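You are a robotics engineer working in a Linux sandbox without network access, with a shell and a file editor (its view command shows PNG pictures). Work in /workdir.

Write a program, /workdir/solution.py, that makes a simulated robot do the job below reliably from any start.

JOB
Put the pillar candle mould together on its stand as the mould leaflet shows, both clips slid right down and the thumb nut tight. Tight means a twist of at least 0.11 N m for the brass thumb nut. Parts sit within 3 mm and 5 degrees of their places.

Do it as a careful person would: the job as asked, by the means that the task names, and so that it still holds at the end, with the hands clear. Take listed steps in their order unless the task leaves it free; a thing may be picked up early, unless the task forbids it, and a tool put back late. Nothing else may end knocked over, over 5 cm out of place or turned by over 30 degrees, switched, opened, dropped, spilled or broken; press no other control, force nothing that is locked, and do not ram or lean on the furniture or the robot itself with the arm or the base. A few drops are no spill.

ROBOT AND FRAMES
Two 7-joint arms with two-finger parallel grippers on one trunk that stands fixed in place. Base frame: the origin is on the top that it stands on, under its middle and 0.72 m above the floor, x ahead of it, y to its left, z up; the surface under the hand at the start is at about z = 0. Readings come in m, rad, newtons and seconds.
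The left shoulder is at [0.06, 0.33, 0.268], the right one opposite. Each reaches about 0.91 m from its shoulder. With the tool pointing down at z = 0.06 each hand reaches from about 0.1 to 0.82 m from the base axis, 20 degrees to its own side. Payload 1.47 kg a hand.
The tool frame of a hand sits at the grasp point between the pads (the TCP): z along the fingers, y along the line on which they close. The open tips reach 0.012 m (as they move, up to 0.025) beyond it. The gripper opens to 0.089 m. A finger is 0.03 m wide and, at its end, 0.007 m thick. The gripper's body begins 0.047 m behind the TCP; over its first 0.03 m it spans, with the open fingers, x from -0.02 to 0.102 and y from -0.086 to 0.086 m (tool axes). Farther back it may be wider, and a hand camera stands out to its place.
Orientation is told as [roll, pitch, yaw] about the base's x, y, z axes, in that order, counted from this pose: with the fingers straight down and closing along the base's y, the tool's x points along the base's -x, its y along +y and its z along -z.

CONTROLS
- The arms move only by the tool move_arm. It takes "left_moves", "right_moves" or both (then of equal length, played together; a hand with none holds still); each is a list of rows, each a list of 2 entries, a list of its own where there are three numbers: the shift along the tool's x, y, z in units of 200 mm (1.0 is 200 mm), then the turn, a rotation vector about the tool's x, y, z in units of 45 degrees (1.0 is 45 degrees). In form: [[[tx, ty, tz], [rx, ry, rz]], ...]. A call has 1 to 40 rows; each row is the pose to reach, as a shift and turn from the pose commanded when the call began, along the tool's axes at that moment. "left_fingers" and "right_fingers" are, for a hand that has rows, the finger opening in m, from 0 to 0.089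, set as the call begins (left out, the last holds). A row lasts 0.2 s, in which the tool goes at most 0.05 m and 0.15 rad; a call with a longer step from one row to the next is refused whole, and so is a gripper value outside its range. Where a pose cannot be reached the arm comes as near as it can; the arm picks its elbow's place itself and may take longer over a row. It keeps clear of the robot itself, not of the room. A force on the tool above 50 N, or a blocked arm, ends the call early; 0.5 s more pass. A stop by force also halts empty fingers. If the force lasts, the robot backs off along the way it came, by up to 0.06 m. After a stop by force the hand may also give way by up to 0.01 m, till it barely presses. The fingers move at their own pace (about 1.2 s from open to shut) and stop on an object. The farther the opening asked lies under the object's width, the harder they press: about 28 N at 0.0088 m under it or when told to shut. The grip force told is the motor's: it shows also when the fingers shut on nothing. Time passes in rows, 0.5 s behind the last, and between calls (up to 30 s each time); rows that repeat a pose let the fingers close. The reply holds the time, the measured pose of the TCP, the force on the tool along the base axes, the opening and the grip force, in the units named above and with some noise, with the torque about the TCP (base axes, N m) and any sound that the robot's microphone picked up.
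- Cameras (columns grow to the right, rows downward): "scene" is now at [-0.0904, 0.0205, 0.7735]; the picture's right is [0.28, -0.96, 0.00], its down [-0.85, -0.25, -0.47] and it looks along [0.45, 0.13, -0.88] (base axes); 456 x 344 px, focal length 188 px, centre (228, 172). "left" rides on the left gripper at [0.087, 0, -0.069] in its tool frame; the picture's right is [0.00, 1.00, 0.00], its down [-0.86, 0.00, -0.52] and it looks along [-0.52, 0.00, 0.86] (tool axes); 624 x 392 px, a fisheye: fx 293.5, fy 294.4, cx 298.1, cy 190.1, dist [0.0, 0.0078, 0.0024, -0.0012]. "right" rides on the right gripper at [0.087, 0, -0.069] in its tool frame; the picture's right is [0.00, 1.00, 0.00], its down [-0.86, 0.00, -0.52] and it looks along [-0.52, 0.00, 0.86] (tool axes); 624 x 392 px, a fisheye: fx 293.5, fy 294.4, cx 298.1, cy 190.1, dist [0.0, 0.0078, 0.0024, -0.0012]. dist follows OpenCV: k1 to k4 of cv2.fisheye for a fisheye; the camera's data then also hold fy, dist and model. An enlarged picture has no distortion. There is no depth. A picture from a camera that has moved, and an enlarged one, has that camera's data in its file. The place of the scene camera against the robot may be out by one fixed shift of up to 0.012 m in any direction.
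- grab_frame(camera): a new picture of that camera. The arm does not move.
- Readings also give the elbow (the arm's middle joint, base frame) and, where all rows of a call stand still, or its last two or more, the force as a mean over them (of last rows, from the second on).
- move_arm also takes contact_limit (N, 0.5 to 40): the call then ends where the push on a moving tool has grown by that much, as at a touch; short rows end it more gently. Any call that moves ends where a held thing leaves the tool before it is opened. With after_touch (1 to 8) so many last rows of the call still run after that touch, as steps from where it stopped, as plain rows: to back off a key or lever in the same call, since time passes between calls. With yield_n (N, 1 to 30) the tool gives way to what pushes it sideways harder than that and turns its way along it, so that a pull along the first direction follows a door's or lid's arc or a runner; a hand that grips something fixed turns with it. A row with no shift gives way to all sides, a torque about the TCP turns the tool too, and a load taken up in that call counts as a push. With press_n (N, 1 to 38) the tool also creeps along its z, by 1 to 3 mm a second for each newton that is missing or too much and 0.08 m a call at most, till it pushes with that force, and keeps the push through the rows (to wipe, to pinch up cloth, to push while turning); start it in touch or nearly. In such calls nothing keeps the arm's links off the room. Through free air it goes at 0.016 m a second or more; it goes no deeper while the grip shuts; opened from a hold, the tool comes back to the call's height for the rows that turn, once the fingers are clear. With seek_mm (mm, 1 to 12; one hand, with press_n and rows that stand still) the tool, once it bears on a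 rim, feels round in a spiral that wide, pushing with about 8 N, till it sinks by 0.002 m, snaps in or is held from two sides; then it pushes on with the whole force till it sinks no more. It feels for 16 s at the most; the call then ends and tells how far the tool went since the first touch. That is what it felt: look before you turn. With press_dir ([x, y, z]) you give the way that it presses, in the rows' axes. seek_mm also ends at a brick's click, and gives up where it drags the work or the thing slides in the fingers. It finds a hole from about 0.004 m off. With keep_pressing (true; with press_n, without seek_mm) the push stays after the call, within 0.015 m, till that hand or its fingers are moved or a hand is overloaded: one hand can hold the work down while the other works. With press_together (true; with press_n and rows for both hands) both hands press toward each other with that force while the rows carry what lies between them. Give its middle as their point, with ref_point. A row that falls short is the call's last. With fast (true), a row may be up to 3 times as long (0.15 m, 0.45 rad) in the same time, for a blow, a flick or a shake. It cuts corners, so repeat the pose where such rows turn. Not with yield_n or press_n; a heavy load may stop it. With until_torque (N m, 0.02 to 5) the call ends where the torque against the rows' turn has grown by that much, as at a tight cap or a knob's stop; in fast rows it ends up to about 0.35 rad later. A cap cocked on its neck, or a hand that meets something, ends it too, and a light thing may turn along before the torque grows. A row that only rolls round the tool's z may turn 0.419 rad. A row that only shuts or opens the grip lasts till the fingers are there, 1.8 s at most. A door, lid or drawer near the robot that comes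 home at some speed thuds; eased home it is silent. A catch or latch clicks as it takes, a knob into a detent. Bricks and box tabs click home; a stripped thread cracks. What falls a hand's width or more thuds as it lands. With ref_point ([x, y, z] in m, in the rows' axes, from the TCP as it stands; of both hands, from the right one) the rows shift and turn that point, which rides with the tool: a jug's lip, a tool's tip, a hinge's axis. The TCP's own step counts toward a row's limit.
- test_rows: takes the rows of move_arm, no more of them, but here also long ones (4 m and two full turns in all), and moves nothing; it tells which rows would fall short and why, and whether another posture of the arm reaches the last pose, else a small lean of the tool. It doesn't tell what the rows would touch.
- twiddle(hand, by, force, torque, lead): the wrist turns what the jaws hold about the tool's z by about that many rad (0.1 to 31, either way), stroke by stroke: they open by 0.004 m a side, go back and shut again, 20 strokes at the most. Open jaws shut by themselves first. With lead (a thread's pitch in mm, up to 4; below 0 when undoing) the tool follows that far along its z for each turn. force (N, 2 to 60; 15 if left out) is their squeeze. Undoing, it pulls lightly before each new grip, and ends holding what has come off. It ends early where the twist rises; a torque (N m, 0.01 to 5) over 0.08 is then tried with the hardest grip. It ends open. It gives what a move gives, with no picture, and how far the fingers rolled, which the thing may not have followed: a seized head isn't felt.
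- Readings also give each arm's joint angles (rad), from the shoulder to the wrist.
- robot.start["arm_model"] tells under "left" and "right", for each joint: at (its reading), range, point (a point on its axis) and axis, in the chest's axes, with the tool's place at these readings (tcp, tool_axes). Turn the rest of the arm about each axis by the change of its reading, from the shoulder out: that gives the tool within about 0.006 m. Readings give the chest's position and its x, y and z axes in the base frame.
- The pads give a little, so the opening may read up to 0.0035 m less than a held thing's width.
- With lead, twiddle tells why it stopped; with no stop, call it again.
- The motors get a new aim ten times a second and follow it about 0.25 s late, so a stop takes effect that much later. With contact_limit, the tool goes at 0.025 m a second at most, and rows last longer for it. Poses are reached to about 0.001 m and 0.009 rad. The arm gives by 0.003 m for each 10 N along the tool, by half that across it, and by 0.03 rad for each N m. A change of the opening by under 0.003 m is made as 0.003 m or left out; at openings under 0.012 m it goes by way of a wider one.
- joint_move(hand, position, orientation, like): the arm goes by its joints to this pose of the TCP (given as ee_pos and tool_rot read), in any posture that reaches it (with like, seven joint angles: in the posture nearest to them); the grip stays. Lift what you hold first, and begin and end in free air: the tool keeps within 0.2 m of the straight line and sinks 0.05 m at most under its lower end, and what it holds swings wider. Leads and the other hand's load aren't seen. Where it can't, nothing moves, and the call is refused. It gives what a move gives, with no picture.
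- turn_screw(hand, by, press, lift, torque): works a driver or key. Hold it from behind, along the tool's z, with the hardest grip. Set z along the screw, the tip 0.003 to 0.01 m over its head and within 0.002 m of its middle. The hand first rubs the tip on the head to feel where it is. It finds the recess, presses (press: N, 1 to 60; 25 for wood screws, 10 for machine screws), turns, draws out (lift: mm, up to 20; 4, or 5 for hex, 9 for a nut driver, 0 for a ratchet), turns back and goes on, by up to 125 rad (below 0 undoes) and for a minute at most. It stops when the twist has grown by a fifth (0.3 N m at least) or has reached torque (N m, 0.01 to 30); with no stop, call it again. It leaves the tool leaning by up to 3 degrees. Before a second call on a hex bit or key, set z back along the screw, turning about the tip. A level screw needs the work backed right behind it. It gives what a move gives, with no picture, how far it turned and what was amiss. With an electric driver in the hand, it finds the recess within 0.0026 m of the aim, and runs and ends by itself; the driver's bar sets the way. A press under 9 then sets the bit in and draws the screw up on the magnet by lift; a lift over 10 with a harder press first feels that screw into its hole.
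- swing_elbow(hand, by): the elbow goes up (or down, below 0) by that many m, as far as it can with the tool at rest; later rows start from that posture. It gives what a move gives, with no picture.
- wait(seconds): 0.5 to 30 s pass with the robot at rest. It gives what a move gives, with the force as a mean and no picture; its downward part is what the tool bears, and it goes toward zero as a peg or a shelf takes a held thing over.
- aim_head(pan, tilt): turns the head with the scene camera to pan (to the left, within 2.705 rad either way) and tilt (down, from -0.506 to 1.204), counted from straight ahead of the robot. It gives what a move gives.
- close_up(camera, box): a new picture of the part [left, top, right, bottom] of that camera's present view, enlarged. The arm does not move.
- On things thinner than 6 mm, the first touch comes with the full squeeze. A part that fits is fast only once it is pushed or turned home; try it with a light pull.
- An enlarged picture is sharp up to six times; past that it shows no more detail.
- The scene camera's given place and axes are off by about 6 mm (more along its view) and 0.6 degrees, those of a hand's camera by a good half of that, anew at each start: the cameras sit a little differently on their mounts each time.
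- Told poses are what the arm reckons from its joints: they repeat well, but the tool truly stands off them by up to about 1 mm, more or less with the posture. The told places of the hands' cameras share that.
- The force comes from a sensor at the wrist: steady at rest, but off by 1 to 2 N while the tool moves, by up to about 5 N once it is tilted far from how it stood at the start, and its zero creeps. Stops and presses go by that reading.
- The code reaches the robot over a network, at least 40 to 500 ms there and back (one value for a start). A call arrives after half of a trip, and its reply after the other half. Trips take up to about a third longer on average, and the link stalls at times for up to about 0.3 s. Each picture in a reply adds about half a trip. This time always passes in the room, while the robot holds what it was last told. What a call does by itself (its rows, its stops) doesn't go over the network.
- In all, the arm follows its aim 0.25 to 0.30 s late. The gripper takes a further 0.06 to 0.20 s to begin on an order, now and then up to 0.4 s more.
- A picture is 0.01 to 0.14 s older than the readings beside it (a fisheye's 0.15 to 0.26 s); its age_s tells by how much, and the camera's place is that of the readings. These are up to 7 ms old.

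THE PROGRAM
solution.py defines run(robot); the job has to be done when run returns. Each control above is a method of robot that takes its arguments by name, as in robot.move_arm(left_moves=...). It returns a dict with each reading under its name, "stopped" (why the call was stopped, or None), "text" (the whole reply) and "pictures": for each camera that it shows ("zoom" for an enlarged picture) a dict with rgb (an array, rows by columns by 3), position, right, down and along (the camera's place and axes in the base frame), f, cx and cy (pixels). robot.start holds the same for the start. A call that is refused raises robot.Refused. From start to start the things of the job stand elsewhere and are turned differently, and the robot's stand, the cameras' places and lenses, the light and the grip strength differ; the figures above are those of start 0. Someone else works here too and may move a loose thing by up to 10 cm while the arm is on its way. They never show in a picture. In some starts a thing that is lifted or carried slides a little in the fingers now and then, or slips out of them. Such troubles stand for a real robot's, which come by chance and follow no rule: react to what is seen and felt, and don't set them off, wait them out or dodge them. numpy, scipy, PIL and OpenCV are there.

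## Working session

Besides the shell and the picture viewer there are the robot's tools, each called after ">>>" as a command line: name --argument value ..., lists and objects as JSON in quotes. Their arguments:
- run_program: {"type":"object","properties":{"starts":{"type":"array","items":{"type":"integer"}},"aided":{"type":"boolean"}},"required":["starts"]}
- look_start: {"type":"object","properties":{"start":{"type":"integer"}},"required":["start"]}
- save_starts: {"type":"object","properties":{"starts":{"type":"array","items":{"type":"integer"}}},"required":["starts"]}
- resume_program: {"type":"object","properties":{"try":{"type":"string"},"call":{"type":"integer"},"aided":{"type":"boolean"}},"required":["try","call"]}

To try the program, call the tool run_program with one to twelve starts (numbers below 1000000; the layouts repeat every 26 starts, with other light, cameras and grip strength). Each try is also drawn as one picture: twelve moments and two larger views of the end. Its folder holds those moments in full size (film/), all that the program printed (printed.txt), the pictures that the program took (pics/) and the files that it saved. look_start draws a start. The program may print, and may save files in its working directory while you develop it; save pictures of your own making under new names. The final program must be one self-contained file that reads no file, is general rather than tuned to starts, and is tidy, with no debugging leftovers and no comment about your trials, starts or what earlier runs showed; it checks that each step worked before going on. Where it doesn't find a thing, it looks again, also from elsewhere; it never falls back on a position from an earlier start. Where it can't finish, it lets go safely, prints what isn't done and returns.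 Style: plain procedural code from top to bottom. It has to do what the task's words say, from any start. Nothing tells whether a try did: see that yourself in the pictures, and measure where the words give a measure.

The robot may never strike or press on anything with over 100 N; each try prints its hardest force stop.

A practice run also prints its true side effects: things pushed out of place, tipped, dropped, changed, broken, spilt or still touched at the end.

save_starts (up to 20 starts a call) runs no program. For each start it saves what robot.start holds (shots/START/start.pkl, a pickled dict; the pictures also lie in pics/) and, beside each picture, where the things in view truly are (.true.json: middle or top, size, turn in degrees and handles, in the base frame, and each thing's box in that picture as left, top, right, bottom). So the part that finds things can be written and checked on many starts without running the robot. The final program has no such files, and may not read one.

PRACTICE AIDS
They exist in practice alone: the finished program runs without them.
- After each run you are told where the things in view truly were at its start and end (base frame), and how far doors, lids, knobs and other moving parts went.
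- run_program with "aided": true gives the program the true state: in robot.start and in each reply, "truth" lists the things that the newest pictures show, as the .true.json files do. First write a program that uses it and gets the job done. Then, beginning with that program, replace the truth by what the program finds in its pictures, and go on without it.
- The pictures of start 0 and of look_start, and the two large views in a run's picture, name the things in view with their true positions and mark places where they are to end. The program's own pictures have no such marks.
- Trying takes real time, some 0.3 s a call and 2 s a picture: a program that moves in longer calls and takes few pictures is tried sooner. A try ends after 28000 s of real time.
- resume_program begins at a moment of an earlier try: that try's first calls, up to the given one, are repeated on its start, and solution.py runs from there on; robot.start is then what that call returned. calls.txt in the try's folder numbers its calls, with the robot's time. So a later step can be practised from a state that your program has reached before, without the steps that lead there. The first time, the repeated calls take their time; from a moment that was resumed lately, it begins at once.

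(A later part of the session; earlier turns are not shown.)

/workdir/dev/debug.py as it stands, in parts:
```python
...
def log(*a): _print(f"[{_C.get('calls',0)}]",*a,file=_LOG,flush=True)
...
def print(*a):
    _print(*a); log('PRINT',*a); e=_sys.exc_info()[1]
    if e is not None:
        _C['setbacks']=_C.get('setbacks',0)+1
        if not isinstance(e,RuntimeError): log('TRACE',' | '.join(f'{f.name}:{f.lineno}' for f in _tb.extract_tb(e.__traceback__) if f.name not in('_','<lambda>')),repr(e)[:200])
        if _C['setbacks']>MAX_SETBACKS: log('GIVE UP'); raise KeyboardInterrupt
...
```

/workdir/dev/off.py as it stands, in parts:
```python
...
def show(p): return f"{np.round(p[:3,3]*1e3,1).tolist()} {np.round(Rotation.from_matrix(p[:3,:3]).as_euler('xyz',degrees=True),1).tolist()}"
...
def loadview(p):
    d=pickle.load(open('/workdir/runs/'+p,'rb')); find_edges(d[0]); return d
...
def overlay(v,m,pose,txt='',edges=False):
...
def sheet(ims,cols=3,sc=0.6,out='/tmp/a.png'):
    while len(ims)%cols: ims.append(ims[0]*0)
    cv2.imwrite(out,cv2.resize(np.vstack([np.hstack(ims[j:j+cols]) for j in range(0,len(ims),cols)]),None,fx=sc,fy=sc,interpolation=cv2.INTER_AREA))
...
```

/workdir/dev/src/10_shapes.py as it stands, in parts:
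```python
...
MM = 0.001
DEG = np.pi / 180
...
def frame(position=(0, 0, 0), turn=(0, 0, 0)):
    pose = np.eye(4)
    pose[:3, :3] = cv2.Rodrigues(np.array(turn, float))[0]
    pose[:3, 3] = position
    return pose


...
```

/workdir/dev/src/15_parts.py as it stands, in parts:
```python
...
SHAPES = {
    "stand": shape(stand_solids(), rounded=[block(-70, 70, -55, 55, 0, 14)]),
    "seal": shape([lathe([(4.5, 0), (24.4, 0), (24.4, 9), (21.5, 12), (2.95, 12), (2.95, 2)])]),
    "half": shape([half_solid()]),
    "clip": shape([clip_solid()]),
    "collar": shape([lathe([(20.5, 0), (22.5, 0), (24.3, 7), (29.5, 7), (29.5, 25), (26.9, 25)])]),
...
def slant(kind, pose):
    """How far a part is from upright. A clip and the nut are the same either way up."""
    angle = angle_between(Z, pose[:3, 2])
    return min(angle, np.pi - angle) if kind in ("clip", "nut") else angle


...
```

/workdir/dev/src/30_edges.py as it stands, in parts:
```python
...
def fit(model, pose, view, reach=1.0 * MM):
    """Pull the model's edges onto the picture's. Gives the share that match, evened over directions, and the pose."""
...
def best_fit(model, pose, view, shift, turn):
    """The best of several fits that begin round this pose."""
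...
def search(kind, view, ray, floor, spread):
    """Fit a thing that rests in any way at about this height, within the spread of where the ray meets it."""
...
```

```bash
cd /workdir && cat dev/src/15_parts.py dev/off.py dev/debug.py; sed -n 1,164p dev/src/10_shapes.py | grep -n "^def " 
```

```text
def stand_solids():
    """Origin on the bench under the rod, x along the line of the flanges."""
    ring = [(28.5, 14), (28.5, 19), (30.5, 22), (35, 22), (35, 19), (35, 14)]
    guide = [(6, 14), (6, 19), (8, 22), (14, 22), (14, 19), (14, 14)]
    solids = [lathe([(0.01, 14), (2.5, 14), (2.5, 130.8), (1.5, 132), (0.01, 132)], 24)]
    for side in (1, -1):
        solids.append(loft([[(r * np.cos(a), side * r * np.sin(a), z) for r, z in ring]
                            for a in np.linspace(22, 158, 19) * DEG]))
        solids += [loft([[(end * x, side * y, z) for y, z in guide] for x in (31, 45)]) for end in (1, -1)]
    return solids


def half_solid():
    """Origin at the foot of the mould's axis, y toward the round back. The beads taper at the top."""
    outer = [(27.9 * np.cos(a), 27.9 * np.sin(a)) for a in np.linspace(0.1077, np.pi - 0.1077, 25)]
    inner = [(24.85 * np.cos(a), 24.85 * np.sin(a)) for a in np.linspace(np.pi - 0.008, 0.008, 25)]
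    levels = [(z, [(40, bead), (36, bead), (36, 3), *outer, (-36, 3), (-36, bead), (-40, bead),
                   (-40, 0.2), (-37, 0.2), (-36, 0.2), *inner, (36, 0.2), (37, 0.2), (40, 0.2)])
              for z, bead in ((0, 5.5), (74, 5.5), (80, 3.05))]
    return extrude(*levels)


def clip_solid():
    """Origin under the middle, the closed back toward x. The slot flares at both ends."""
    levels = []
    for z, flare in ((0, 1.2), (2, 0), (68, 0), (70, 1.2)):
        jaw = [(2.8, 6.1 + flare), (-2.4, 6.1 + flare), (-2.4, 3.7 + flare), (-5.9, 3.7 + flare), (-5.9, 9.5),
               (5.8, 9.5)]
        contour = jaw + [(x, -y) for x, y in jaw[::-1]]
        levels.append((z, contour[3:] + contour[:3]))
    return extrude(*levels)


def drilled(length, width, profile):
    """A block with a hole down its middle; the profile gives the hole's radius from the top down."""
    rim = [(length / 2, y * width / 2) for y in (-1, -0.5, 0, 0.5)]
    rim += [(length / 2, width / 2)] + [(x * width / 2, width / 2) for x in (0.5, 0, -0.5)]
    rim += [(-x, -y) for x, y in rim]
    angles = (np.arange(16) - 2) * np.pi / 8
    return loft([[(x, y, 0), (x, y, profile[0][1])] + [(r * np.cos(a), r * np.sin(a), z) for r, z in profile]
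                 for (x, y), a in zip(rim, angles)], ring=True)


def telltale(solid, flip):
    """A finely sampled shape with only those edges that tell a part from the same part upside down."""
    model = shape([solid], spacing=0.6 * MM)
    differs = cKDTree(carry(flip, model["points"])).query(model["points"])[0] > 0.8 * MM
    model.update({key: model[key][differs] for key in ("points", "runs", "sharp")},
                 normals=[normal[differs] for normal in model["normals"]])
    return model


def squashed(model, axis, share):
    squash = np.eye(3) - share * np.outer(axis, axis)
    return dict(model, points=model["points"] @ squash, triangles=model["triangles"] @ squash)


BAR = drilled(76, 16, [(2.95, 10), (2.95, 1.4), (4.35, 0)])
SHAPES = {
    "stand": shape(stand_solids(), rounded=[block(-70, 70, -55, 55, 0, 14)]),
    "seal": shape([lathe([(4.5, 0), (24.4, 0), (24.4, 9), (21.5, 12), (2.95, 12), (2.95, 2)])]),
    "half": shape([half_solid()]),
    "clip": shape([clip_solid()]),
    "collar": shape([lathe([(20.5, 0), (22.5, 0), (24.3, 7), (29.5, 7), (29.5, 25), (26.9, 25)])]),
    "bar": shape([BAR]),
    "nut": shape([lathe([(2.8, 0), (12, 0), (13, 1), (13, 11), (12, 12), (2.8, 12)], 32)]),
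    "socket": shape([drilled(40, 40, [(13, 18), (12, 17), (12, 0)])]),
    "arm base": shape([lathe([(0.01, 0), (64, 0), (64, 9), (48, 9), (48, 200), (0.01, 200)], 16)]),
}
ROUND = ("seal", "collar", "nut")

# The half turns that leave a part looking the same, or nearly so.
FLIPS = {"half": frame((0, 0, 0.08), np.pi * Y), "bar": frame((0, 0, 0.01), np.pi * X),
         "clip": frame((0, 0, 0.07), np.pi * X), "nut": frame((0, 0, 0.012), np.pi * X)}
TELLTALES = {"half": telltale(half_solid(), FLIPS["half"]), "bar": telltale(BAR, FLIPS["bar"])}

# The ways in which a thing can rest, as quarter turns from upright.
RESTS = {"stand": [0 * X], "seal": [0 * X, X, 2 * X], "half": [0 * X, -X, X], "clip": [0 * X, X, Y, -Y],
         "collar": [0 * X, X, 2 * X], "bar": [0 * X, X], "nut": [0 * X, X]}

# Where the parts belong, in the stand's frame and in the leaflet's order.
SEATS = {
    "seal": [frame((0, 0, 0.014))],
    "half": [turned(a * Z) @ frame((0, 0, 0.014)) for a in (0, np.pi)],
    "clip": [turned(a * Z) @ frame((0.0378, 0, 0.022)) for a in (0, np.pi)],
    "collar": [frame((0, 0, 0.087))],
    "bar": [frame((0, 0, 0.112))],
    "nut": [frame((0, 0, 0.122))],
}
ROD_TIP = 0.132


def resting(kind, quarters):
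    """The pose of a thing that rests in this way with its middle over the origin."""
    pose = turned(quarters * np.pi / 2)
    middle = carry(pose, SHAPES[kind]["middle"])
    return frame((-middle[0], -middle[1], -carry(pose, SHAPES[kind]["corners"])[:, 2].min())) @ pose


def slant(kind, pose):
    """How far a part is from upright. A clip and the nut are the same either way up."""
    angle = angle_between(Z, pose[:3, 2])
    return min(angle, np.pi - angle) if kind in ("clip", "nut") else angle


def points_of(thing, which="sparse"):
    return carry(thing["pose"], SHAPES[thing["kind"]][which])
import glob,pickle,time
exec('\n\n'.join(open(f).read() for f in sorted(glob.glob('/workdir/dev/src/*.py'))))
np.set_printoptions(suppress=True,linewidth=200,precision=2)
def show(p): return f"{np.round(p[:3,3]*1e3,1).tolist()} {np.round(Rotation.from_matrix(p[:3,:3]).as_euler('xyz',degrees=True),1).tolist()}"
class Fake:
    class Refused(Exception): pass
    def test_rows(s,**k): return dict(text='ok')
def loadcell(p):
    c=pickle.load(open(p if p[0]=='/' else '/workdir/runs/'+p,'rb')); r=Fake(); r.start=c.pop('start'); g=new_ground(); g.update({k:np.float32(x) for k,x in c['ground'].items()})
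    g['wall']=np.max(g['spots'][(g['bench']>g['board']).sum(1)>30,0,0]); c.setdefault('last_fitted',None); c.setdefault('last_hand','right')
    c.setdefault('failures',[]); c.update(robot=r,held=None,ground=g); return c
def loadview(p):
    d=pickle.load(open('/workdir/runs/'+p,'rb')); find_edges(d[0]); return d
def showplan(p):
    if not p: return print('NONE')
    print(p['hand'],'w',round(p['width']*1e3),'grip',show(p['grip']),'goal',show(p['goal']),'tilts',[round(angle_between(-Z,(e@p['grip'])[:3,2])/DEG) for e in (p['thing']['pose'],p['goal'])])
def crop(c,t,r=90,out='/tmp/r.png',h=None):
    h=relief(c) if h is None else h; i,j=map_index(h,points_of(t,'middle')); im=cv2.applyColorMap(np.uint8(np.sqrt(np.clip(h[i-r:i+r,j-r:j+r],0,.28)/.28)*255),cv2.COLORMAP_TURBO)[::-1,::-1]
    cv2.imwrite(out,cv2.resize(im,(624,624),interpolation=cv2.INTER_NEAREST))
def overlay(v,m,pose,txt='',edges=False):
    im=v['rgb'][:,:,::-1].copy()
    if edges:
        q=np.rint(v['edge_points'][1:]).astype(int).clip(0,np.array(im.shape[1::-1])-1); im[q[:,1],q[:,0]]=(255,0,255)
    p,r=outline(m,pose,v)
    if len(p):
        idx,px,n=edge_index(v,carry(pose,p),r@pose[:3,:3].T)
        for q,g in zip(px,v['gaps'][idx]): cv2.circle(im,tuple(int(x*16) for x in q),26,(0,255,0) if g<2.1 else (0,0,255),-1,cv2.LINE_AA,4)
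    cv2.putText(im,txt,(4,30),0,0.7,(255,255,0),2); return cv2.copyMakeBorder(im,0,624-im.shape[0],0,624-im.shape[1],0) if max(im.shape[:2])<=624 else cv2.resize(im,(624,624))
def sheet(ims,cols=3,sc=0.6,out='/tmp/a.png'):
    while len(ims)%cols: ims.append(ims[0]*0)
    cv2.imwrite(out,cv2.resize(np.vstack([np.hstack(ims[j:j+cols]) for j in range(0,len(ims),cols)]),None,fx=sc,fy=sc,interpolation=cv2.INTER_AREA))
def redo(names,edges=False):
    ims=[]
    for n in names:
        v,k,a=loadview(n.replace('_','_start')+'.pkl'); t=time.time(); r=search(k,v,*a); print(n,k,'%.2f'%r[0],show(r[1]),'spread %.0f %.1fs'%(a[2]*1e3,time.time()-t)); ims.append(overlay(v,SHAPES[k],r[1],n+' %.2f'%r[0],edges))
    return ims
def set_fingers(*a): pass
def why(c,t,hand,goal=None,wsel=None):
    maps=surroundings(c,t); G,W,C,F=grips_for(t['kind']); E=(t['pose'] if goal is None else goal)@G; S=strain(c,hand,E); out=[]
    for k in np.flatnonzero(np.isfinite(S)):
        if wsel and not wsel(G[k],W[k]): continue
        f,b=hand_points(W[k],open_gap(W[k])); q=carry(E[k],np.vstack([f,b])); r=norm(q[:,:2]-shoulder(c,hand)[:2])-np.where(q[:,2]<.095,.086,.073)
        e=min(headroom(widen1(maps),E[k],f)-.8*MM,headroom(maps['w6'],E[k],b)-2.8*MM)
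        out.append((min(r.min(),0)+min(e,0),round(r.min()*1e3,1),round(e*1e3,1),round(W[k]*1e3),show(G[k]),round(C[k],1),round(S[k],1)))
    for o in sorted(out,key=lambda o:(-o[0],o[5]+o[6]))[:8]: print('  base %s room %s w%s %s cost %s strain %s'%o[1:])
def widen1(m):
    if 'w1' not in m: m['w1']=widened(m['exact'],1); m['w6']=widened(m['exact'],6)
    return m['w1']


# ================================================================ DEV HOOKS
import time as _time, pickle as _pickle
_LOG=open('log.txt','w'); _C={}; _N=[0]; _T0=_time.time()
np.set_printoptions(suppress=True,linewidth=200)
_KIND={'red rubber seal':'seal','mould half':'half','blue mould clip':'clip','yellow pouring collar':'collar','centring bar':'bar','brass thumb nut':'nut','mould stand':'stand'}
_print=print
def log(*a): _print(f"[{_C.get('calls',0)}]",*a,file=_LOG,flush=True)
import sys as _sys, traceback as _tb
def print(*a):
    _print(*a); log('PRINT',*a); e=_sys.exc_info()[1]
    if e is not None:
        _C['setbacks']=_C.get('setbacks',0)+1
        if not isinstance(e,RuntimeError): log('TRACE',' | '.join(f'{f.name}:{f.lineno}' for f in _tb.extract_tb(e.__traceback__) if f.name not in('_','<lambda>')),repr(e)[:200])
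        if _C['setbacks']>MAX_SETBACKS: log('GIVE UP'); raise KeyboardInterrupt
def show(p): return f"{np.round(p[:3,3]*1e3,1).tolist()} {np.round(Rotation.from_matrix(p[:3,:3]).as_euler('xyz',degrees=True),1).tolist()}"
def _dump(v,m,pose,txt):
    im=v['rgb'][:,:,::-1].copy()
    if pose is not None:
        p,r=outline(m,pose,v)
        if len(p):
            idx,px,n=edge_index(v,carry(pose,p),r@pose[:3,:3].T)
            for q,g in zip(px,v['gaps'][idx]): cv2.circle(im,tuple(int(x*16) for x in q),18,(0,255,0) if g<2.1 else (0,0,255),-1,cv2.LINE_AA,4)
    cv2.putText(im,txt,(4,30),0,0.6,(255,255,0),2); _N[0]+=1; cv2.imwrite('m%03d.jpg'%_N[0],im); return 'm%03d'%_N[0]
def _wrap(name):
    def deco(f):
        g=globals()[name]; globals()[name]=lambda *a,**k: f(g,*a,**k)
    return deco
def _slim(v): return {k:x for k,x in v.items() if k not in('gaps','nearest','edge_points','edge_normals','edge_strength')}
@_wrap('best_fit')
def _(g,model,pose,view,*a):
    r=g(model,pose,view,*a); _C['fit']=(view,model,pose,r); return r
@_wrap('measure')
def _(g,cell,hand,thing,*a):
    _C['fit']=None; r=g(cell,hand,thing,*a)
    if _C['fit']:
        v,m,p,(s,q)=_C['fit']; d=apart(p,spun_like(q,p) if thing['kind'] in ROUND else q); n=_dump(v,m,q,f"{thing['kind']} {s:.2f}")
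        log('   ',n,thing['kind'],'held' if cell['held'] and cell['held']['thing'] is thing else '',f"{s:.2f} d={d[0]*1e3:.1f}mm {d[1]/DEG:.1f}deg",show(thing['pose']),f"sure {thing['sureness']:.0f}" if thing['kind'] in TELLTALES else '','' if r else 'FAILED')
        if s<0.7: _pickle.dump((_slim(v),thing['kind'],p,a[:2]),open(n+'.pkl','wb'))
    else: log('    unseen',thing['kind'])
    return r
@_wrap('wide_view')
def _(g,cell,hand):
    v=g(cell,hand); _pickle.dump((_slim(v),[dict(t) for t in cell['things']]),open('w%d.pkl'%_C['calls'],'wb')); return v
@_wrap('sight_stand')
def _(g,cell,hand):
    r=g(cell,hand); log('    sight',np.round(r[:3,3]*1e3,1).tolist()); return r
@_wrap('search')
def _(g,kind,view,*a):
    t=_time.time(); r=g(kind,view,*a); n=_dump(view,SHAPES[kind],r[1],f"search {kind} {r[0]:.2f}"); log('   ',n,'search',kind,f"{r[0]:.2f} v={share_shown(SHAPES[kind],r[1],view) if r[1] is not None else 0:.1f}",show(r[1]) if r[1] is not None else '',f"{_time.time()-t:.1f}s")
    _pickle.dump((_slim(view),kind,a),open(n+'.pkl','wb'))
    return r
@_wrap('send')
def _(g,cell,hand,poses,fingers=None,**o):
    r=g(cell,hand,poses,fingers,**o); e=(tool_pose(cell,hand)[:3,3]-poses[-1][:3,3])*1e3
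    extra=[l[:170] for l in r['text'].split('\n') if not l.startswith(('left_','right_','chest','time_s','head')) and 'joints allow' not in l]
    if extra or norm(force(cell,hand))>3 or norm(e)>2 or r[hand+'_elbow'][2]<0.2: log('      move',hand,np.round(np.array(r[hand+'_ee_pos'])*1e3,1).tolist(),'err',np.round(e,1).tolist(),'F',r[hand+'_contact_force'],'open',r[hand+'_opening'],{k:x for k,x in o.items() if k in('contact_limit','press_n')},'elbow %.2f'%r[hand+'_elbow'][2],*extra[:2])
    return r
@_wrap('in_reach')
def _(g,cell,hand,w):
    r=g(cell,hand,w)
    if not r: log('      refused',hand,len(w),_C.get('text','')[:200].replace('\n',' '))
    return r
def _planlog(name):
    @_wrap(name)
    def _(g,cell,thing):
        t=_time.time(); p=g(cell,thing)
        log(name,thing['kind'],show(thing['pose']),f"{_time.time()-t:.1f}s",*([p['hand'],'w',round(p['width']*1e3),'grip',show(p['grip']),'goal',show(p['goal']),'tilts',[round(angle_between(-Z,(e@p['grip'])[:3,2])/DEG) for e in (thing['pose'],p['goal'])]] if p else ['NONE'])); return p
_planlog('fitting_plan'); _planlog('shifting_plan')
def _trace(name):
    @_wrap(name)
    def _(g,cell,*a,**k):
        log(' ',name,*[x for x in a if isinstance(x,(str,tuple))]); r=g(cell,*a,**k)
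        if name in('lower_into','pick_up') and not r: log(' ',name,'FALSE')
        if name.startswith('calibrate'): P=carry(inverse(cell['camera'][a[0]]),0.07*Z); log('  offset',np.round((carry(cell['mount'][a[0]],P)-P)*1e3,1).tolist(),'match %.2f'%_C['fit'][3][0])
        if name=='calibrate_on_stand': log('  mount',show(cell['mount'][a[0]]),'stand',show(stand_pose(cell)))
        return r
for _n in 'look_from calibrate_on_pads calibrate_on_stand inspect pick_up set_down fit_on lower_into push_down screw_down recover'.split(): _trace(_n)
def _save(cell,name): _pickle.dump({**{k:x for k,x in cell.items() if k not in('robot','held')},'ground':{k:np.float16(x) for k,x in cell['ground'].items() if k!='spots'},'start':{k:x for k,x in cell['robot'].start.items() if k!='pictures'}},open(name,'wb'))
@_wrap('advance')
def _(g,cell):
    log('ADVANCE',next_kind(cell),f"t={cell['reading']['time_s']} real={_time.time()-_T0:.0f}"); _save(cell,'cell%d.pkl'%_C['calls']); return g(cell)
@_wrap('get_ready')
def _(g,cell):
    if RESUME:
        c=_pickle.loads(RESUME); cell.update({k:c[k] for k in('mount','things')}); cell['ground'].update({k:np.float32(x) for k,x in c['ground'].items()}); cell['ready']=True; return
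    g(cell); h=relief(cell); cv2.imwrite('relief.png',cv2.applyColorMap(np.uint8(np.sqrt(np.clip(h,0,.28)/.28)*255),cv2.COLORMAP_TURBO)[::-2,::-2])
    log('FOUND',[t['kind'] for t in cell['things'][2:]],'MISSING',missing(cell,SEATS))
    if STOP_AFTER_SURVEY: _save(cell,'cell.pkl'); SEATS.clear()
class _Spy:
    def __init__(s,r): s.r=r; s.start=r.start; s.Refused=r.Refused; _C['calls']=0
    def __getattr__(s,n):
        def f(**k):
            try: r=getattr(s.r,n)(**k)
            except s.Refused as e: _C['text']='REFUSED '+str(e); log('      REFUSED',n,str(e)[:150]); raise
            _C['calls']+=1; _C['text']=r['text']
            if n=='twiddle': log('      twiddle',[l for l in r['text'].split('\n') if not l.startswith(('left','right','chest','time'))])
            return r
        return f
@_wrap('run')
def _(g,robot):
    if RESUME: robot.start['pictures']={h:robot.grab_frame(camera=h)['pictures'][h] for h in HANDS}
    try: g(_Spy(robot))
    except KeyboardInterrupt: pass
    log('END real=%.0f'%(_time.time()-_T0))
RESUME=None; STOP_AFTER_SURVEY=False; MAX_SETBACKS=8
23:def frame(position=(0, 0, 0), turn=(0, 0, 0)):
30:def turned(turn):
34:def raised(pose, height):
38:def inverse(pose):
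42:def carry(pose, points):
47:def turn_of(pose):
51:def twist_of(pose):
55:def apart(pose, other):
61:def alike(poses, pose, tolerance):
65:def nudged(pose, twist):
69:def norm(vectors):
73:def unit(vectors):
77:def angle_between(a, b):
81:def wrapped(angle):
85:def heading(vector):
89:def spun_like(pose, other):
95:def first(pair):
99:def expect(condition, trouble):
106:def loft(sections, ring=False):
120:def lathe(profile, sides=40):
125:def extrude(*levels):
129:def block(x0, x1, y0, y1, z0, z1):
134:def skin(triangles):
142:def thinned(points, spacing):
146:def shape(solids, rounded=(), spacing=2.5 * MM):
```

```bash
cd /workdir && grep -n -i "seal" runs/034_start111/log.txt | head -40 | cut -c1-220; ls runs/034_start111 | head -80 | tr '\n' ' '
```

```text
12:[24]     m003 search seal 0.86 v=1.0 [275.7, -183.3, 14.8] [176.1, 13.6, -21.3] 0.4s
28:[51] FOUND ['stand', 'seal', 'collar', 'half', 'half', 'clip', 'socket', 'clip', 'socket', 'nut', 'bar'] MISSING []
29:[51] ADVANCE seal t=101.1 real=166
30:[51] fitting_plan seal [275.7, -183.3, 14.8] [176.1, 13.6, -21.3] 0.0s NONE
31:[53] shifting_plan seal [275.7, -183.3, 14.8] [176.1, 13.6, -21.3] 7.9s right w 49 grip [0.0, 7.1, -21.7] [0.0, 50.0, -90.0] goal [431.7, -294.3, 24.4] [90.0, 0.0, -45.0] tilts [48, 40]
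35:[57]     m016 seal  0.80 d=0.6mm 2.8deg [275.4, -183.3, 14.2] [177.0, 10.9, -21.1]  
38:[59] PRINT Setback: the fingers did not get down to the seal.
44:[64] ADVANCE seal t=134.9 real=212
47:[68]     m017 seal  0.86 d=0.9mm 2.8deg [275.9, -183.2, 15.0] [176.1, 13.6, -21.3]  
60:[82] fitting_plan seal [275.9, -183.2, 15.0] [176.1, 13.6, -21.3] 0.0s NONE
62:[84] shifting_plan seal [275.9, -183.2, 15.0] [176.1, 13.6, -21.3] 7.6s right w 49 grip [0.0, 7.1, -21.7] [0.0, 50.0, -90.0] goal [431.7, -294.3, 24.4] [90.0, 0.0, -45.0] tilts [48, 40]
67:[88]     m027 seal  0.81 d=0.6mm 2.8deg [275.8, -183.4, 14.4] [176.9, 10.9, -21.1]  
70:[90] PRINT Setback: the fingers did not get down to the seal.
76:[95] ADVANCE seal t=189.8 real=292
79:[99]     m028 seal  0.86 d=0.5mm 2.8deg [276.1, -183.4, 14.8] [176.1, 13.6, -21.3]  
92:[113] fitting_plan seal [276.1, -183.4, 14.8] [176.1, 13.6, -21.3] 0.0s NONE
94:[115] shifting_plan seal [276.1, -183.4, 14.8] [176.1, 13.6, -21.3] 7.6s right w 49 grip [0.0, 3.4, -23.7] [-0.0, -40.0, 90.0] goal [473.9, -196.7, 24.4] [90.0, 0.0, 15.0] tilts [38, 50]
99:[119]     m038 seal  0.78 d=0.8mm 0.1deg [275.3, -183.4, 14.7] [176.1, 13.7, -21.3]  
102:[122]     m039 seal  0.61 d=0.5mm 0.3deg [275.7, -183.6, 14.8] [176.3, 13.7, -21.3]  
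105:[125]     m040 seal held 0.65 d=0.8mm 0.4deg [274.9, -183.8, 45.3] [176.2, 13.1, -21.4]  
108:[127]     m041 seal held 0.71 d=0.9mm 0.2deg [473.5, -196.2, 53.6] [90.2, 0.0, 15.1]  
114:[133]     m042 seal  0.60 d=1.0mm 0.2deg [473.8, -196.6, 23.8] [90.2, 0.0, 15.1]  FAILED
117:[135] ADVANCE seal t=264.0 real=417
120:[139]     m043 search seal 0.89 v=1.0 [476.7, -205.1, 23.5] [90.0, 15.3, -164.9] 0.3s
122:[140] fitting_plan seal [476.7, -205.1, 23.5] [90.0, 15.3, -164.9] 0.0s NONE
124:[142] shifting_plan seal [476.7, -205.1, 23.5] [90.0, 15.3, -164.9] 6.4s right w 49 grip [-2.0, 7.6, 22.8] [-180.0, -50.0, -75.0] goal [474.0, -180.0, 8.3] [20.0, 0.0, 135.0] tilts [40, 31]
127:[144]     m044 seal  0.95 d=1.1mm 0.0deg [476.4, -206.2, 23.4] [89.9, 15.3, -164.9]  
130:[147]     m045 seal  0.96 d=0.2mm 0.0deg [476.6, -206.4, 23.3] [89.9, 15.3, -164.9]  
133:[150]     m046 seal held 0.92 d=0.4mm 0.2deg [477.1, -207.0, 52.7] [90.0, 15.3, -164.9]  
136:[152]     m047 seal held 0.97 d=0.4mm 0.1deg [473.7, -179.7, 37.8] [20.1, -0.2, 134.9]  
142:[158]     m048 seal  0.95 d=8.2mm 20.1deg [473.4, -180.6, -0.2] [0.0, -0.0, 134.9]  
145:[160] ADVANCE seal t=322.1 real=495
148:[164]     m049 search seal 0.99 v=1.0 [473.4, -180.3, 0.2] [0.0, -0.1, 3.2] 0.3s
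151:[167] fitting_plan seal [473.4, -180.3, 0.2] [0.0, -0.1, 3.2] 4.8s right w 49 grip [-0.0, 0.0, 24.8] [180.0, 0.0, 15.0] goal [184.9, -389.8, 128.6] [0.0, 0.0, -44.9] tilts [0, 0]
154:[169]     m050 seal  0.97 d=0.9mm 0.0deg [473.1, -180.9, -0.4] [0.0, -0.0, 3.2]  
157:[172]     m051 seal  0.95 d=0.1mm 0.1deg [473.1, -180.8, -0.3] [0.0, -0.1, 3.2]  
160:[175]     m052 seal held 0.92 d=0.9mm 0.2deg [472.8, -180.8, 28.9] [-0.1, -0.1, 3.2]  
163:[177]     m053 seal held 0.91 d=0.3mm 0.2deg [184.9, -389.9, 145.0] [-0.1, 0.4, -44.8]  
173:[186]     m054 seal  0.96 d=0.6mm 0.1deg [185.5, -389.6, 128.4] [-0.3, 0.1, -44.8]  
176:[188] ADVANCE seal t=379.6 real=567
calls.txt cell135.pkl cell160.pkl cell188.pkl cell198.pkl cell208.pkl cell223.pkl cell274.pkl cell300.pkl cell320.pkl cell343.pkl cell369.pkl cell394.pkl cell404.pkl cell419.pkl cell456.pkl cell481.pkl cell496.pkl cell501.pkl cell51.pkl cell535.pkl cell64.pkl cell95.pkl film.png log.txt m001.jpg m001.pkl m002.jpg m002.pkl m003.jpg m003.pkl m004.jpg m004.pkl m005.jpg m005.pkl m006.jpg m006.pkl m007.jpg m007.pkl m008.jpg m008.pkl m009.jpg m009.pkl m010.jpg m010.pkl m011.jpg m011.pkl m012.jpg m012.pkl m013.jpg m013.pkl m014.jpg m015.jpg m016.jpg m017.jpg m018.jpg m019.jpg m020.jpg m021.jpg m022.jpg m023.jpg m024.jpg m025.jpg m026.jpg m027.jpg m028.jpg m029.jpg m030.jpg m031.jpg m032.jpg m033.jpg m034.jpg m035.jpg m036.jpg m037.jpg m038.jpg m039.jpg m039.pkl m040.jpg m040.pkl 
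```

View /workdir/runs/035_start111/film.png

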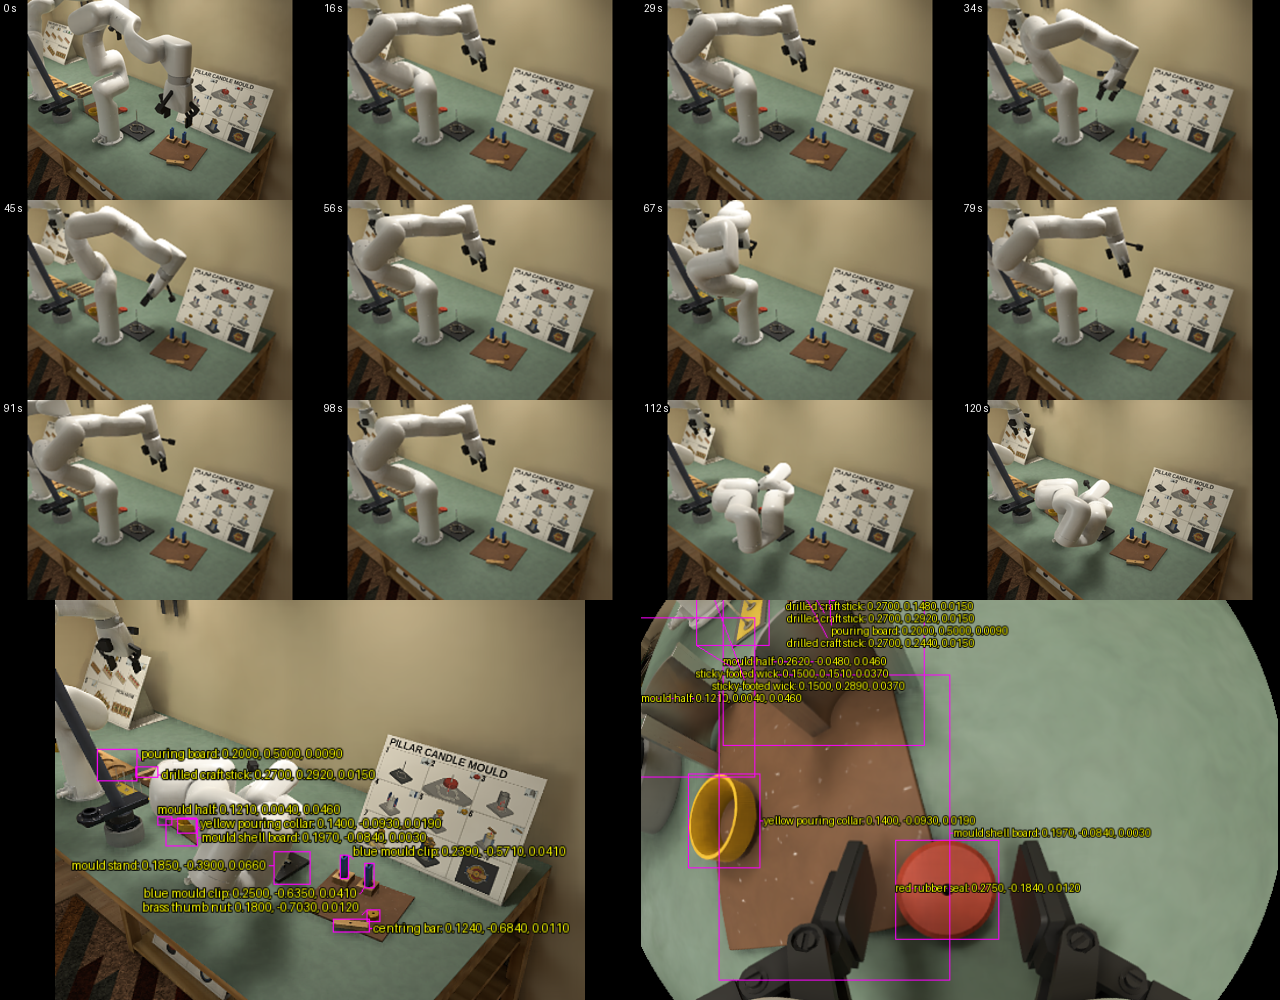

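```bash
cd /workdir && cat > /tmp/t1.py <<'E'
exec(open('/workdir/dev/off.py').read())
v,k,a=loadview('034_start111/m003.pkl')
m=SHAPES[k]
r=search(k,v,*a); print(r[0],show(r[1]),a)
true=frame((0.275,-0.184,0.006))
r2=best_fit(m,true,v,3*MM,3*DEG); print(r2[0],show(r2[1]))
r3=fit(m,true,v); print(r3[0],show(r3[1]))
sheet([overlay(v,m,r[1],'found %.2f'%r[0]),overlay(v,m,r2[1],'true %.2f'%r2[0]),overlay(v,m,frame((0,0,5)),'edges',True)],3,0.7)
E
python3 /tmp/t1.py
```

```text
0.8578671131126109 [275.7, -183.3, 14.8] [176.1, 13.6, -21.3] (array([ 0.05, -0.3 , -0.95]), 0.003, np.float64(0.015036247800066148))
0.9724171604261943 [273.5, -183.1, 6.2] [2.0, 14.0, 2.9]
0.9724171604261943 [273.5, -183.1, 6.2] [2.0, 14.0, 2.9]
```

View /tmp/a.png

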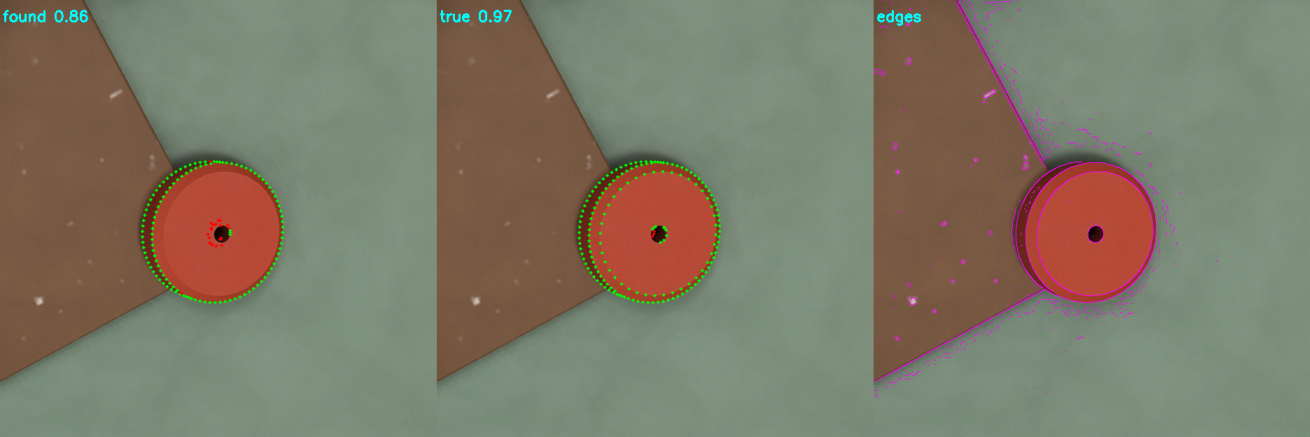

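```bash
cd /workdir && cat > /tmp/t2.py <<'E'
exec(open('/workdir/dev/off.py').read())
import re
ALT={'seal':frame((0,0,0.009),np.pi*X),'collar':frame((0,0,0.032),np.pi*X)}
for lg in sorted(glob.glob('/workdir/runs/0[23][0-9]_start*/log.txt')):
    if int(lg.split('/')[-2][:3])<26: continue
    for l in open(lg):
        g=re.search(r'(m\d+) search (seal|collar) ([\d.]+) v=\S+ (\[.*?\]) (\[.*?\])',l)
        if not g or float(g[3])<0.7: continue
        try: v,k,a=loadview(lg.split('/')[-2]+'/'+g[1]+'.pkl')
        except Exception as e: continue
        p=frame(np.array(eval(g[4]))*MM,Rotation.from_euler('xyz',eval(g[5]),degrees=True).as_rotvec())
        a=fit(SHAPES[k],p,v); b=fit(SHAPES[k],a[1]@ALT[k],v); c=fit(SHAPES[k],b[1]@ALT[k],v)
        print(k,lg.split('/')[-2],g[1],'slant %3.0f'%(slant(k,p)/DEG),'%.2f flip %.2f back %.2f'%(a[0],b[0],c[0]),'diff %.2f'%(a[0]-b[0]))
E
python3 /tmp/t2.py > /tmp/t2.out; wc -l /tmp/t2.out; for k in seal collar; do grep ^$k /tmp/t2.out | sort -k12 -n | head -12; done; grep -v 'slant *[0-9]\{1,2\} ' /tmp/t2.out | head -20
```

```text
264 /tmp/t2.out
seal 034_start111 m003 slant 166 0.86 flip 0.97 back 0.86 diff -0.12
seal 026_start18 m014 slant   1 0.95 flip 0.99 back 0.96 diff -0.04
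seal 026_start18 m013 slant 180 1.00 flip 1.00 back 1.00 diff 0.00
seal 027_start25 m008 slant  12 0.93 flip 0.86 back 0.93 diff 0.07
seal 033_start77 m009 slant  12 0.93 flip 0.85 back 0.93 diff 0.08
seal 026_start18 m008 slant   0 0.75 flip 0.66 back 0.75 diff 0.09
seal 026_start18 m015 slant   0 0.97 flip 0.88 back 0.97 diff 0.09
seal 026_start20 m009 slant   0 0.94 flip 0.85 back 0.94 diff 0.09
seal 028_start38 m044 slant   0 0.96 flip 0.87 back 0.96 diff 0.09
seal 034_start96 m010 slant   0 0.75 flip 0.66 back 0.75 diff 0.09
seal 027_start11 m009 slant  10 0.91 flip 0.81 back 0.92 diff 0.10
seal 028_start38 m055 slant  34 0.95 flip 0.85 back 0.95 diff 0.10
collar 028_start30 m084 slant  94 0.69 flip 0.79 back 0.68 diff -0.10
collar 028_start27 m095 slant  80 0.71 flip 0.73 back 0.71 diff -0.02
collar 028_start38 m147 slant  91 0.84 flip 0.84 back 0.84 diff -0.00
collar 028_start38 m175 slant  90 0.80 flip 0.79 back 0.79 diff 0.00
collar 028_start38 m190 slant  91 0.77 flip 0.77 back 0.79 diff 0.00
collar 028_start38 m140 slant  82 0.72 flip 0.69 back 0.68 diff 0.03
collar 028_start38 m161 slant  91 0.77 flip 0.75 back 0.75 diff 0.03
collar 028_start38 m148 slant  76 0.85 flip 0.79 back 0.83 diff 0.05
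collar 028_start38 m136 slant  81 0.72 flip 0.63 back 0.63 diff 0.09
collar 028_start38 m183 slant  81 0.71 flip 0.63 back 0.72 diff 0.09
collar 028_start27 m153 slant  92 0.79 flip 0.67 back 0.79 diff 0.12
collar 028_start27 m091 slant  92 0.84 flip 0.69 back 0.83 diff 0.15
seal 026_start18 m013 slant 180 1.00 flip 1.00 back 1.00 diff 0.00
collar 028_start27 m101 slant 139 0.68 flip 0.00 back 0.61 diff 0.68
seal 028_start36 m021 slant 179 0.80 flip 0.60 back 0.80 diff 0.19
seal 028_start36 m032 slant 180 0.81 flip 0.65 back 0.81 diff 0.16
seal 028_start36 m038 slant 180 0.81 flip 0.64 back 0.81 diff 0.17
seal 028_start36 m044 slant 180 0.81 flip 0.65 back 0.81 diff 0.17
seal 028_start36 m050 slant 180 0.83 flip 0.66 back 0.83 diff 0.17
seal 028_start36 m056 slant 180 0.81 flip 0.65 back 0.81 diff 0.17
seal 028_start36 m062 slant 180 0.82 flip 0.66 back 0.82 diff 0.16
seal 028_start36 m068 slant 180 0.82 flip 0.64 back 0.82 diff 0.18
seal 028_start36 m074 slant 180 0.81 flip 0.65 back 0.81 diff 0.15
seal 028_start36 m080 slant 180 0.81 flip 0.66 back 0.81 diff 0.15
seal 028_start36 m086 slant 180 0.81 flip 0.64 back 0.81 diff 0.16
seal 028_start36 m092 slant 180 0.89 flip 0.73 back 0.89 diff 0.16
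seal 028_start36 m098 slant 180 0.81 flip 0.66 back 0.81 diff 0.16
seal 028_start36 m104 slant 180 0.82 flip 0.66 back 0.82 diff 0.16
seal 028_start36 m110 slant 180 0.81 flip 0.65 back 0.81 diff 0.16
seal 028_start36 m116 slant 180 0.80 flip 0.64 back 0.80 diff 0.16
seal 028_start36 m122 slant 180 0.80 flip 0.64 back 0.80 diff 0.15
seal 028_start36 m128 slant 180 0.80 flip 0.65 back 0.80 diff 0.15
```

```bash
cd /workdir && grep -n "leant" runs/0[23]*/log.txt | cut -c1-330; cat dev/x_pose.py; sed -n 55,62p runs/034_start111/calls.txt | cut -c1-250; cat runs/035_start111/printed.txt | cut -c1-1500
```

```text
runs/027_start33/log.txt:153:[250]       move right [445.3, -259.1, 187.6] err [-25.5, -31.1, 56.7] F [0.1, 0.6, 0.7] open 0.0889 {} elbow 0.53 the right wrist leant on something, up to 40 N hardest press of base, trunk or arm so far: 39 N
runs/027_start33/log.txt:174:[269]       move right [444.6, -261.0, 191.5] err [-26.5, -34.7, 58.4] F [-0.1, 0.5, 0.5] open 0.0889 {} elbow 0.53 the right wrist leant on something, up to 44 N hardest press of base, trunk or arm so far: 43 N
runs/027_start33/log.txt:195:[288]       move right [444.5, -260.1, 192.2] err [-26.8, -33.6, 59.1] F [0.1, 0.5, 0.7] open 0.0889 {} elbow 0.53 the right wrist leant on something, up to 47 N hardest press of base, trunk or arm so far: 46 N
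runs/027_start33/log.txt:216:[307]       move right [457.9, -259.6, 190.8] err [-13.4, -33.1, 57.7] F [-0.3, 0.5, 0.6] open 0.0889 {} elbow 0.52 the right wrist leant on something, up to 87 N hardest press of base, trunk or arm so far: 46 N
runs/034_start111/log.txt:37:[59]       move right [278.0, -190.3, 50.5] err [0.8, 0.0, 14.6] F [-1.3, 2.9, -0.2] open 0.0587 {'contact_limit': 6} elbow 0.29 the right forearm leant on something, up to 50 N hardest press of base, trunk or arm so far: 50 N
runs/034_start111/log.txt:40:[60]       move right [277.0, -189.9, 179.8] err [-1.1, 1.1, -0.2] F [-0.9, 2.6, -0.1] open 0.0587 {} elbow 0.23 the right forearm leant on something, up to 4 N hardest press of base, trunk or arm so far: 50 N
runs/034_start111/log.txt:69:[90]       move right [278.4, -190.4, 50.3] err [0.9, 0.1, 14.3] F [-1.5, 2.5, -0.2] open 0.0587 {'contact_limit': 6} elbow 0.30 the right forearm leant on something, up to 49 N hardest press of base, trunk or arm so far: 50 N
runs/034_start111/log.txt:72:[91]       move right [276.2, -189.4, 180.0] err [-2.2, 1.0, 0.0] F [-1.3, 2.9, 0.2] open 0.0587 {} elbow 0.23 the right forearm leant on something, up to 4 N hardest press of base, trunk or arm so far: 50 N
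runs/034_start59/log.txt:102:[167]       move right [261.8, -127.1, 53.4] err [-0.4, 0.8, 24.2] F [0.1, 0.2, 0.3] open 0.0888 {'contact_limit': 6} elbow 0.40 the right forearm leant on something, up to 71 N hardest press of base, trunk or arm so far: 69 N
runs/034_start59/log.txt:105:[168]       move right [261.0, -127.3, 179.7] err [-0.8, -0.2, -0.3] F [0.1, 0.7, 0.2] open 0.0888 {} elbow 0.39 the right forearm leant on something, up to 11 N hardest press of base, trunk or arm so far: 69 N
import numpy as np, pickle
def run(robot):
    r=robot.start; print(r['right_joint angles'],r['right_elbow'],r['right_ee_pos'],r['right_tool_rot'])
    robot.aim_head(pan=-0.9,tilt=1.0)
    import cv2; cv2.imwrite('scene.png',robot.close_up(camera='scene',box=[128,72,328,272])['pictures']['zoom']['rgb'][:,:,::-1])
55 112.0 s close_up
56 112.7 s close_up
57 113.4 s close_up
58 115.2 s move_arm
59 119.9 s move_arm
60 123.6 s move_arm
61 128.9 s move_arm
62 131.0 s joint_move
[0.888, -1.386, -2.129, 3.079, -1.487, 0.698, -0.649] [-0.0901, -0.5849, 0.2951] [0.2781, -0.1903, 0.0505] [-0.257, 0.801, -2.122]
Traceback (most recent call last):
  File "solution.py", line 4, in run
    robot.aim_head(pan=-0.9,tilt=1.0)
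    ~~~~~~~~~~~~~~^^^^^^^^^^^^^^^^^^^
Refused: no such method
```

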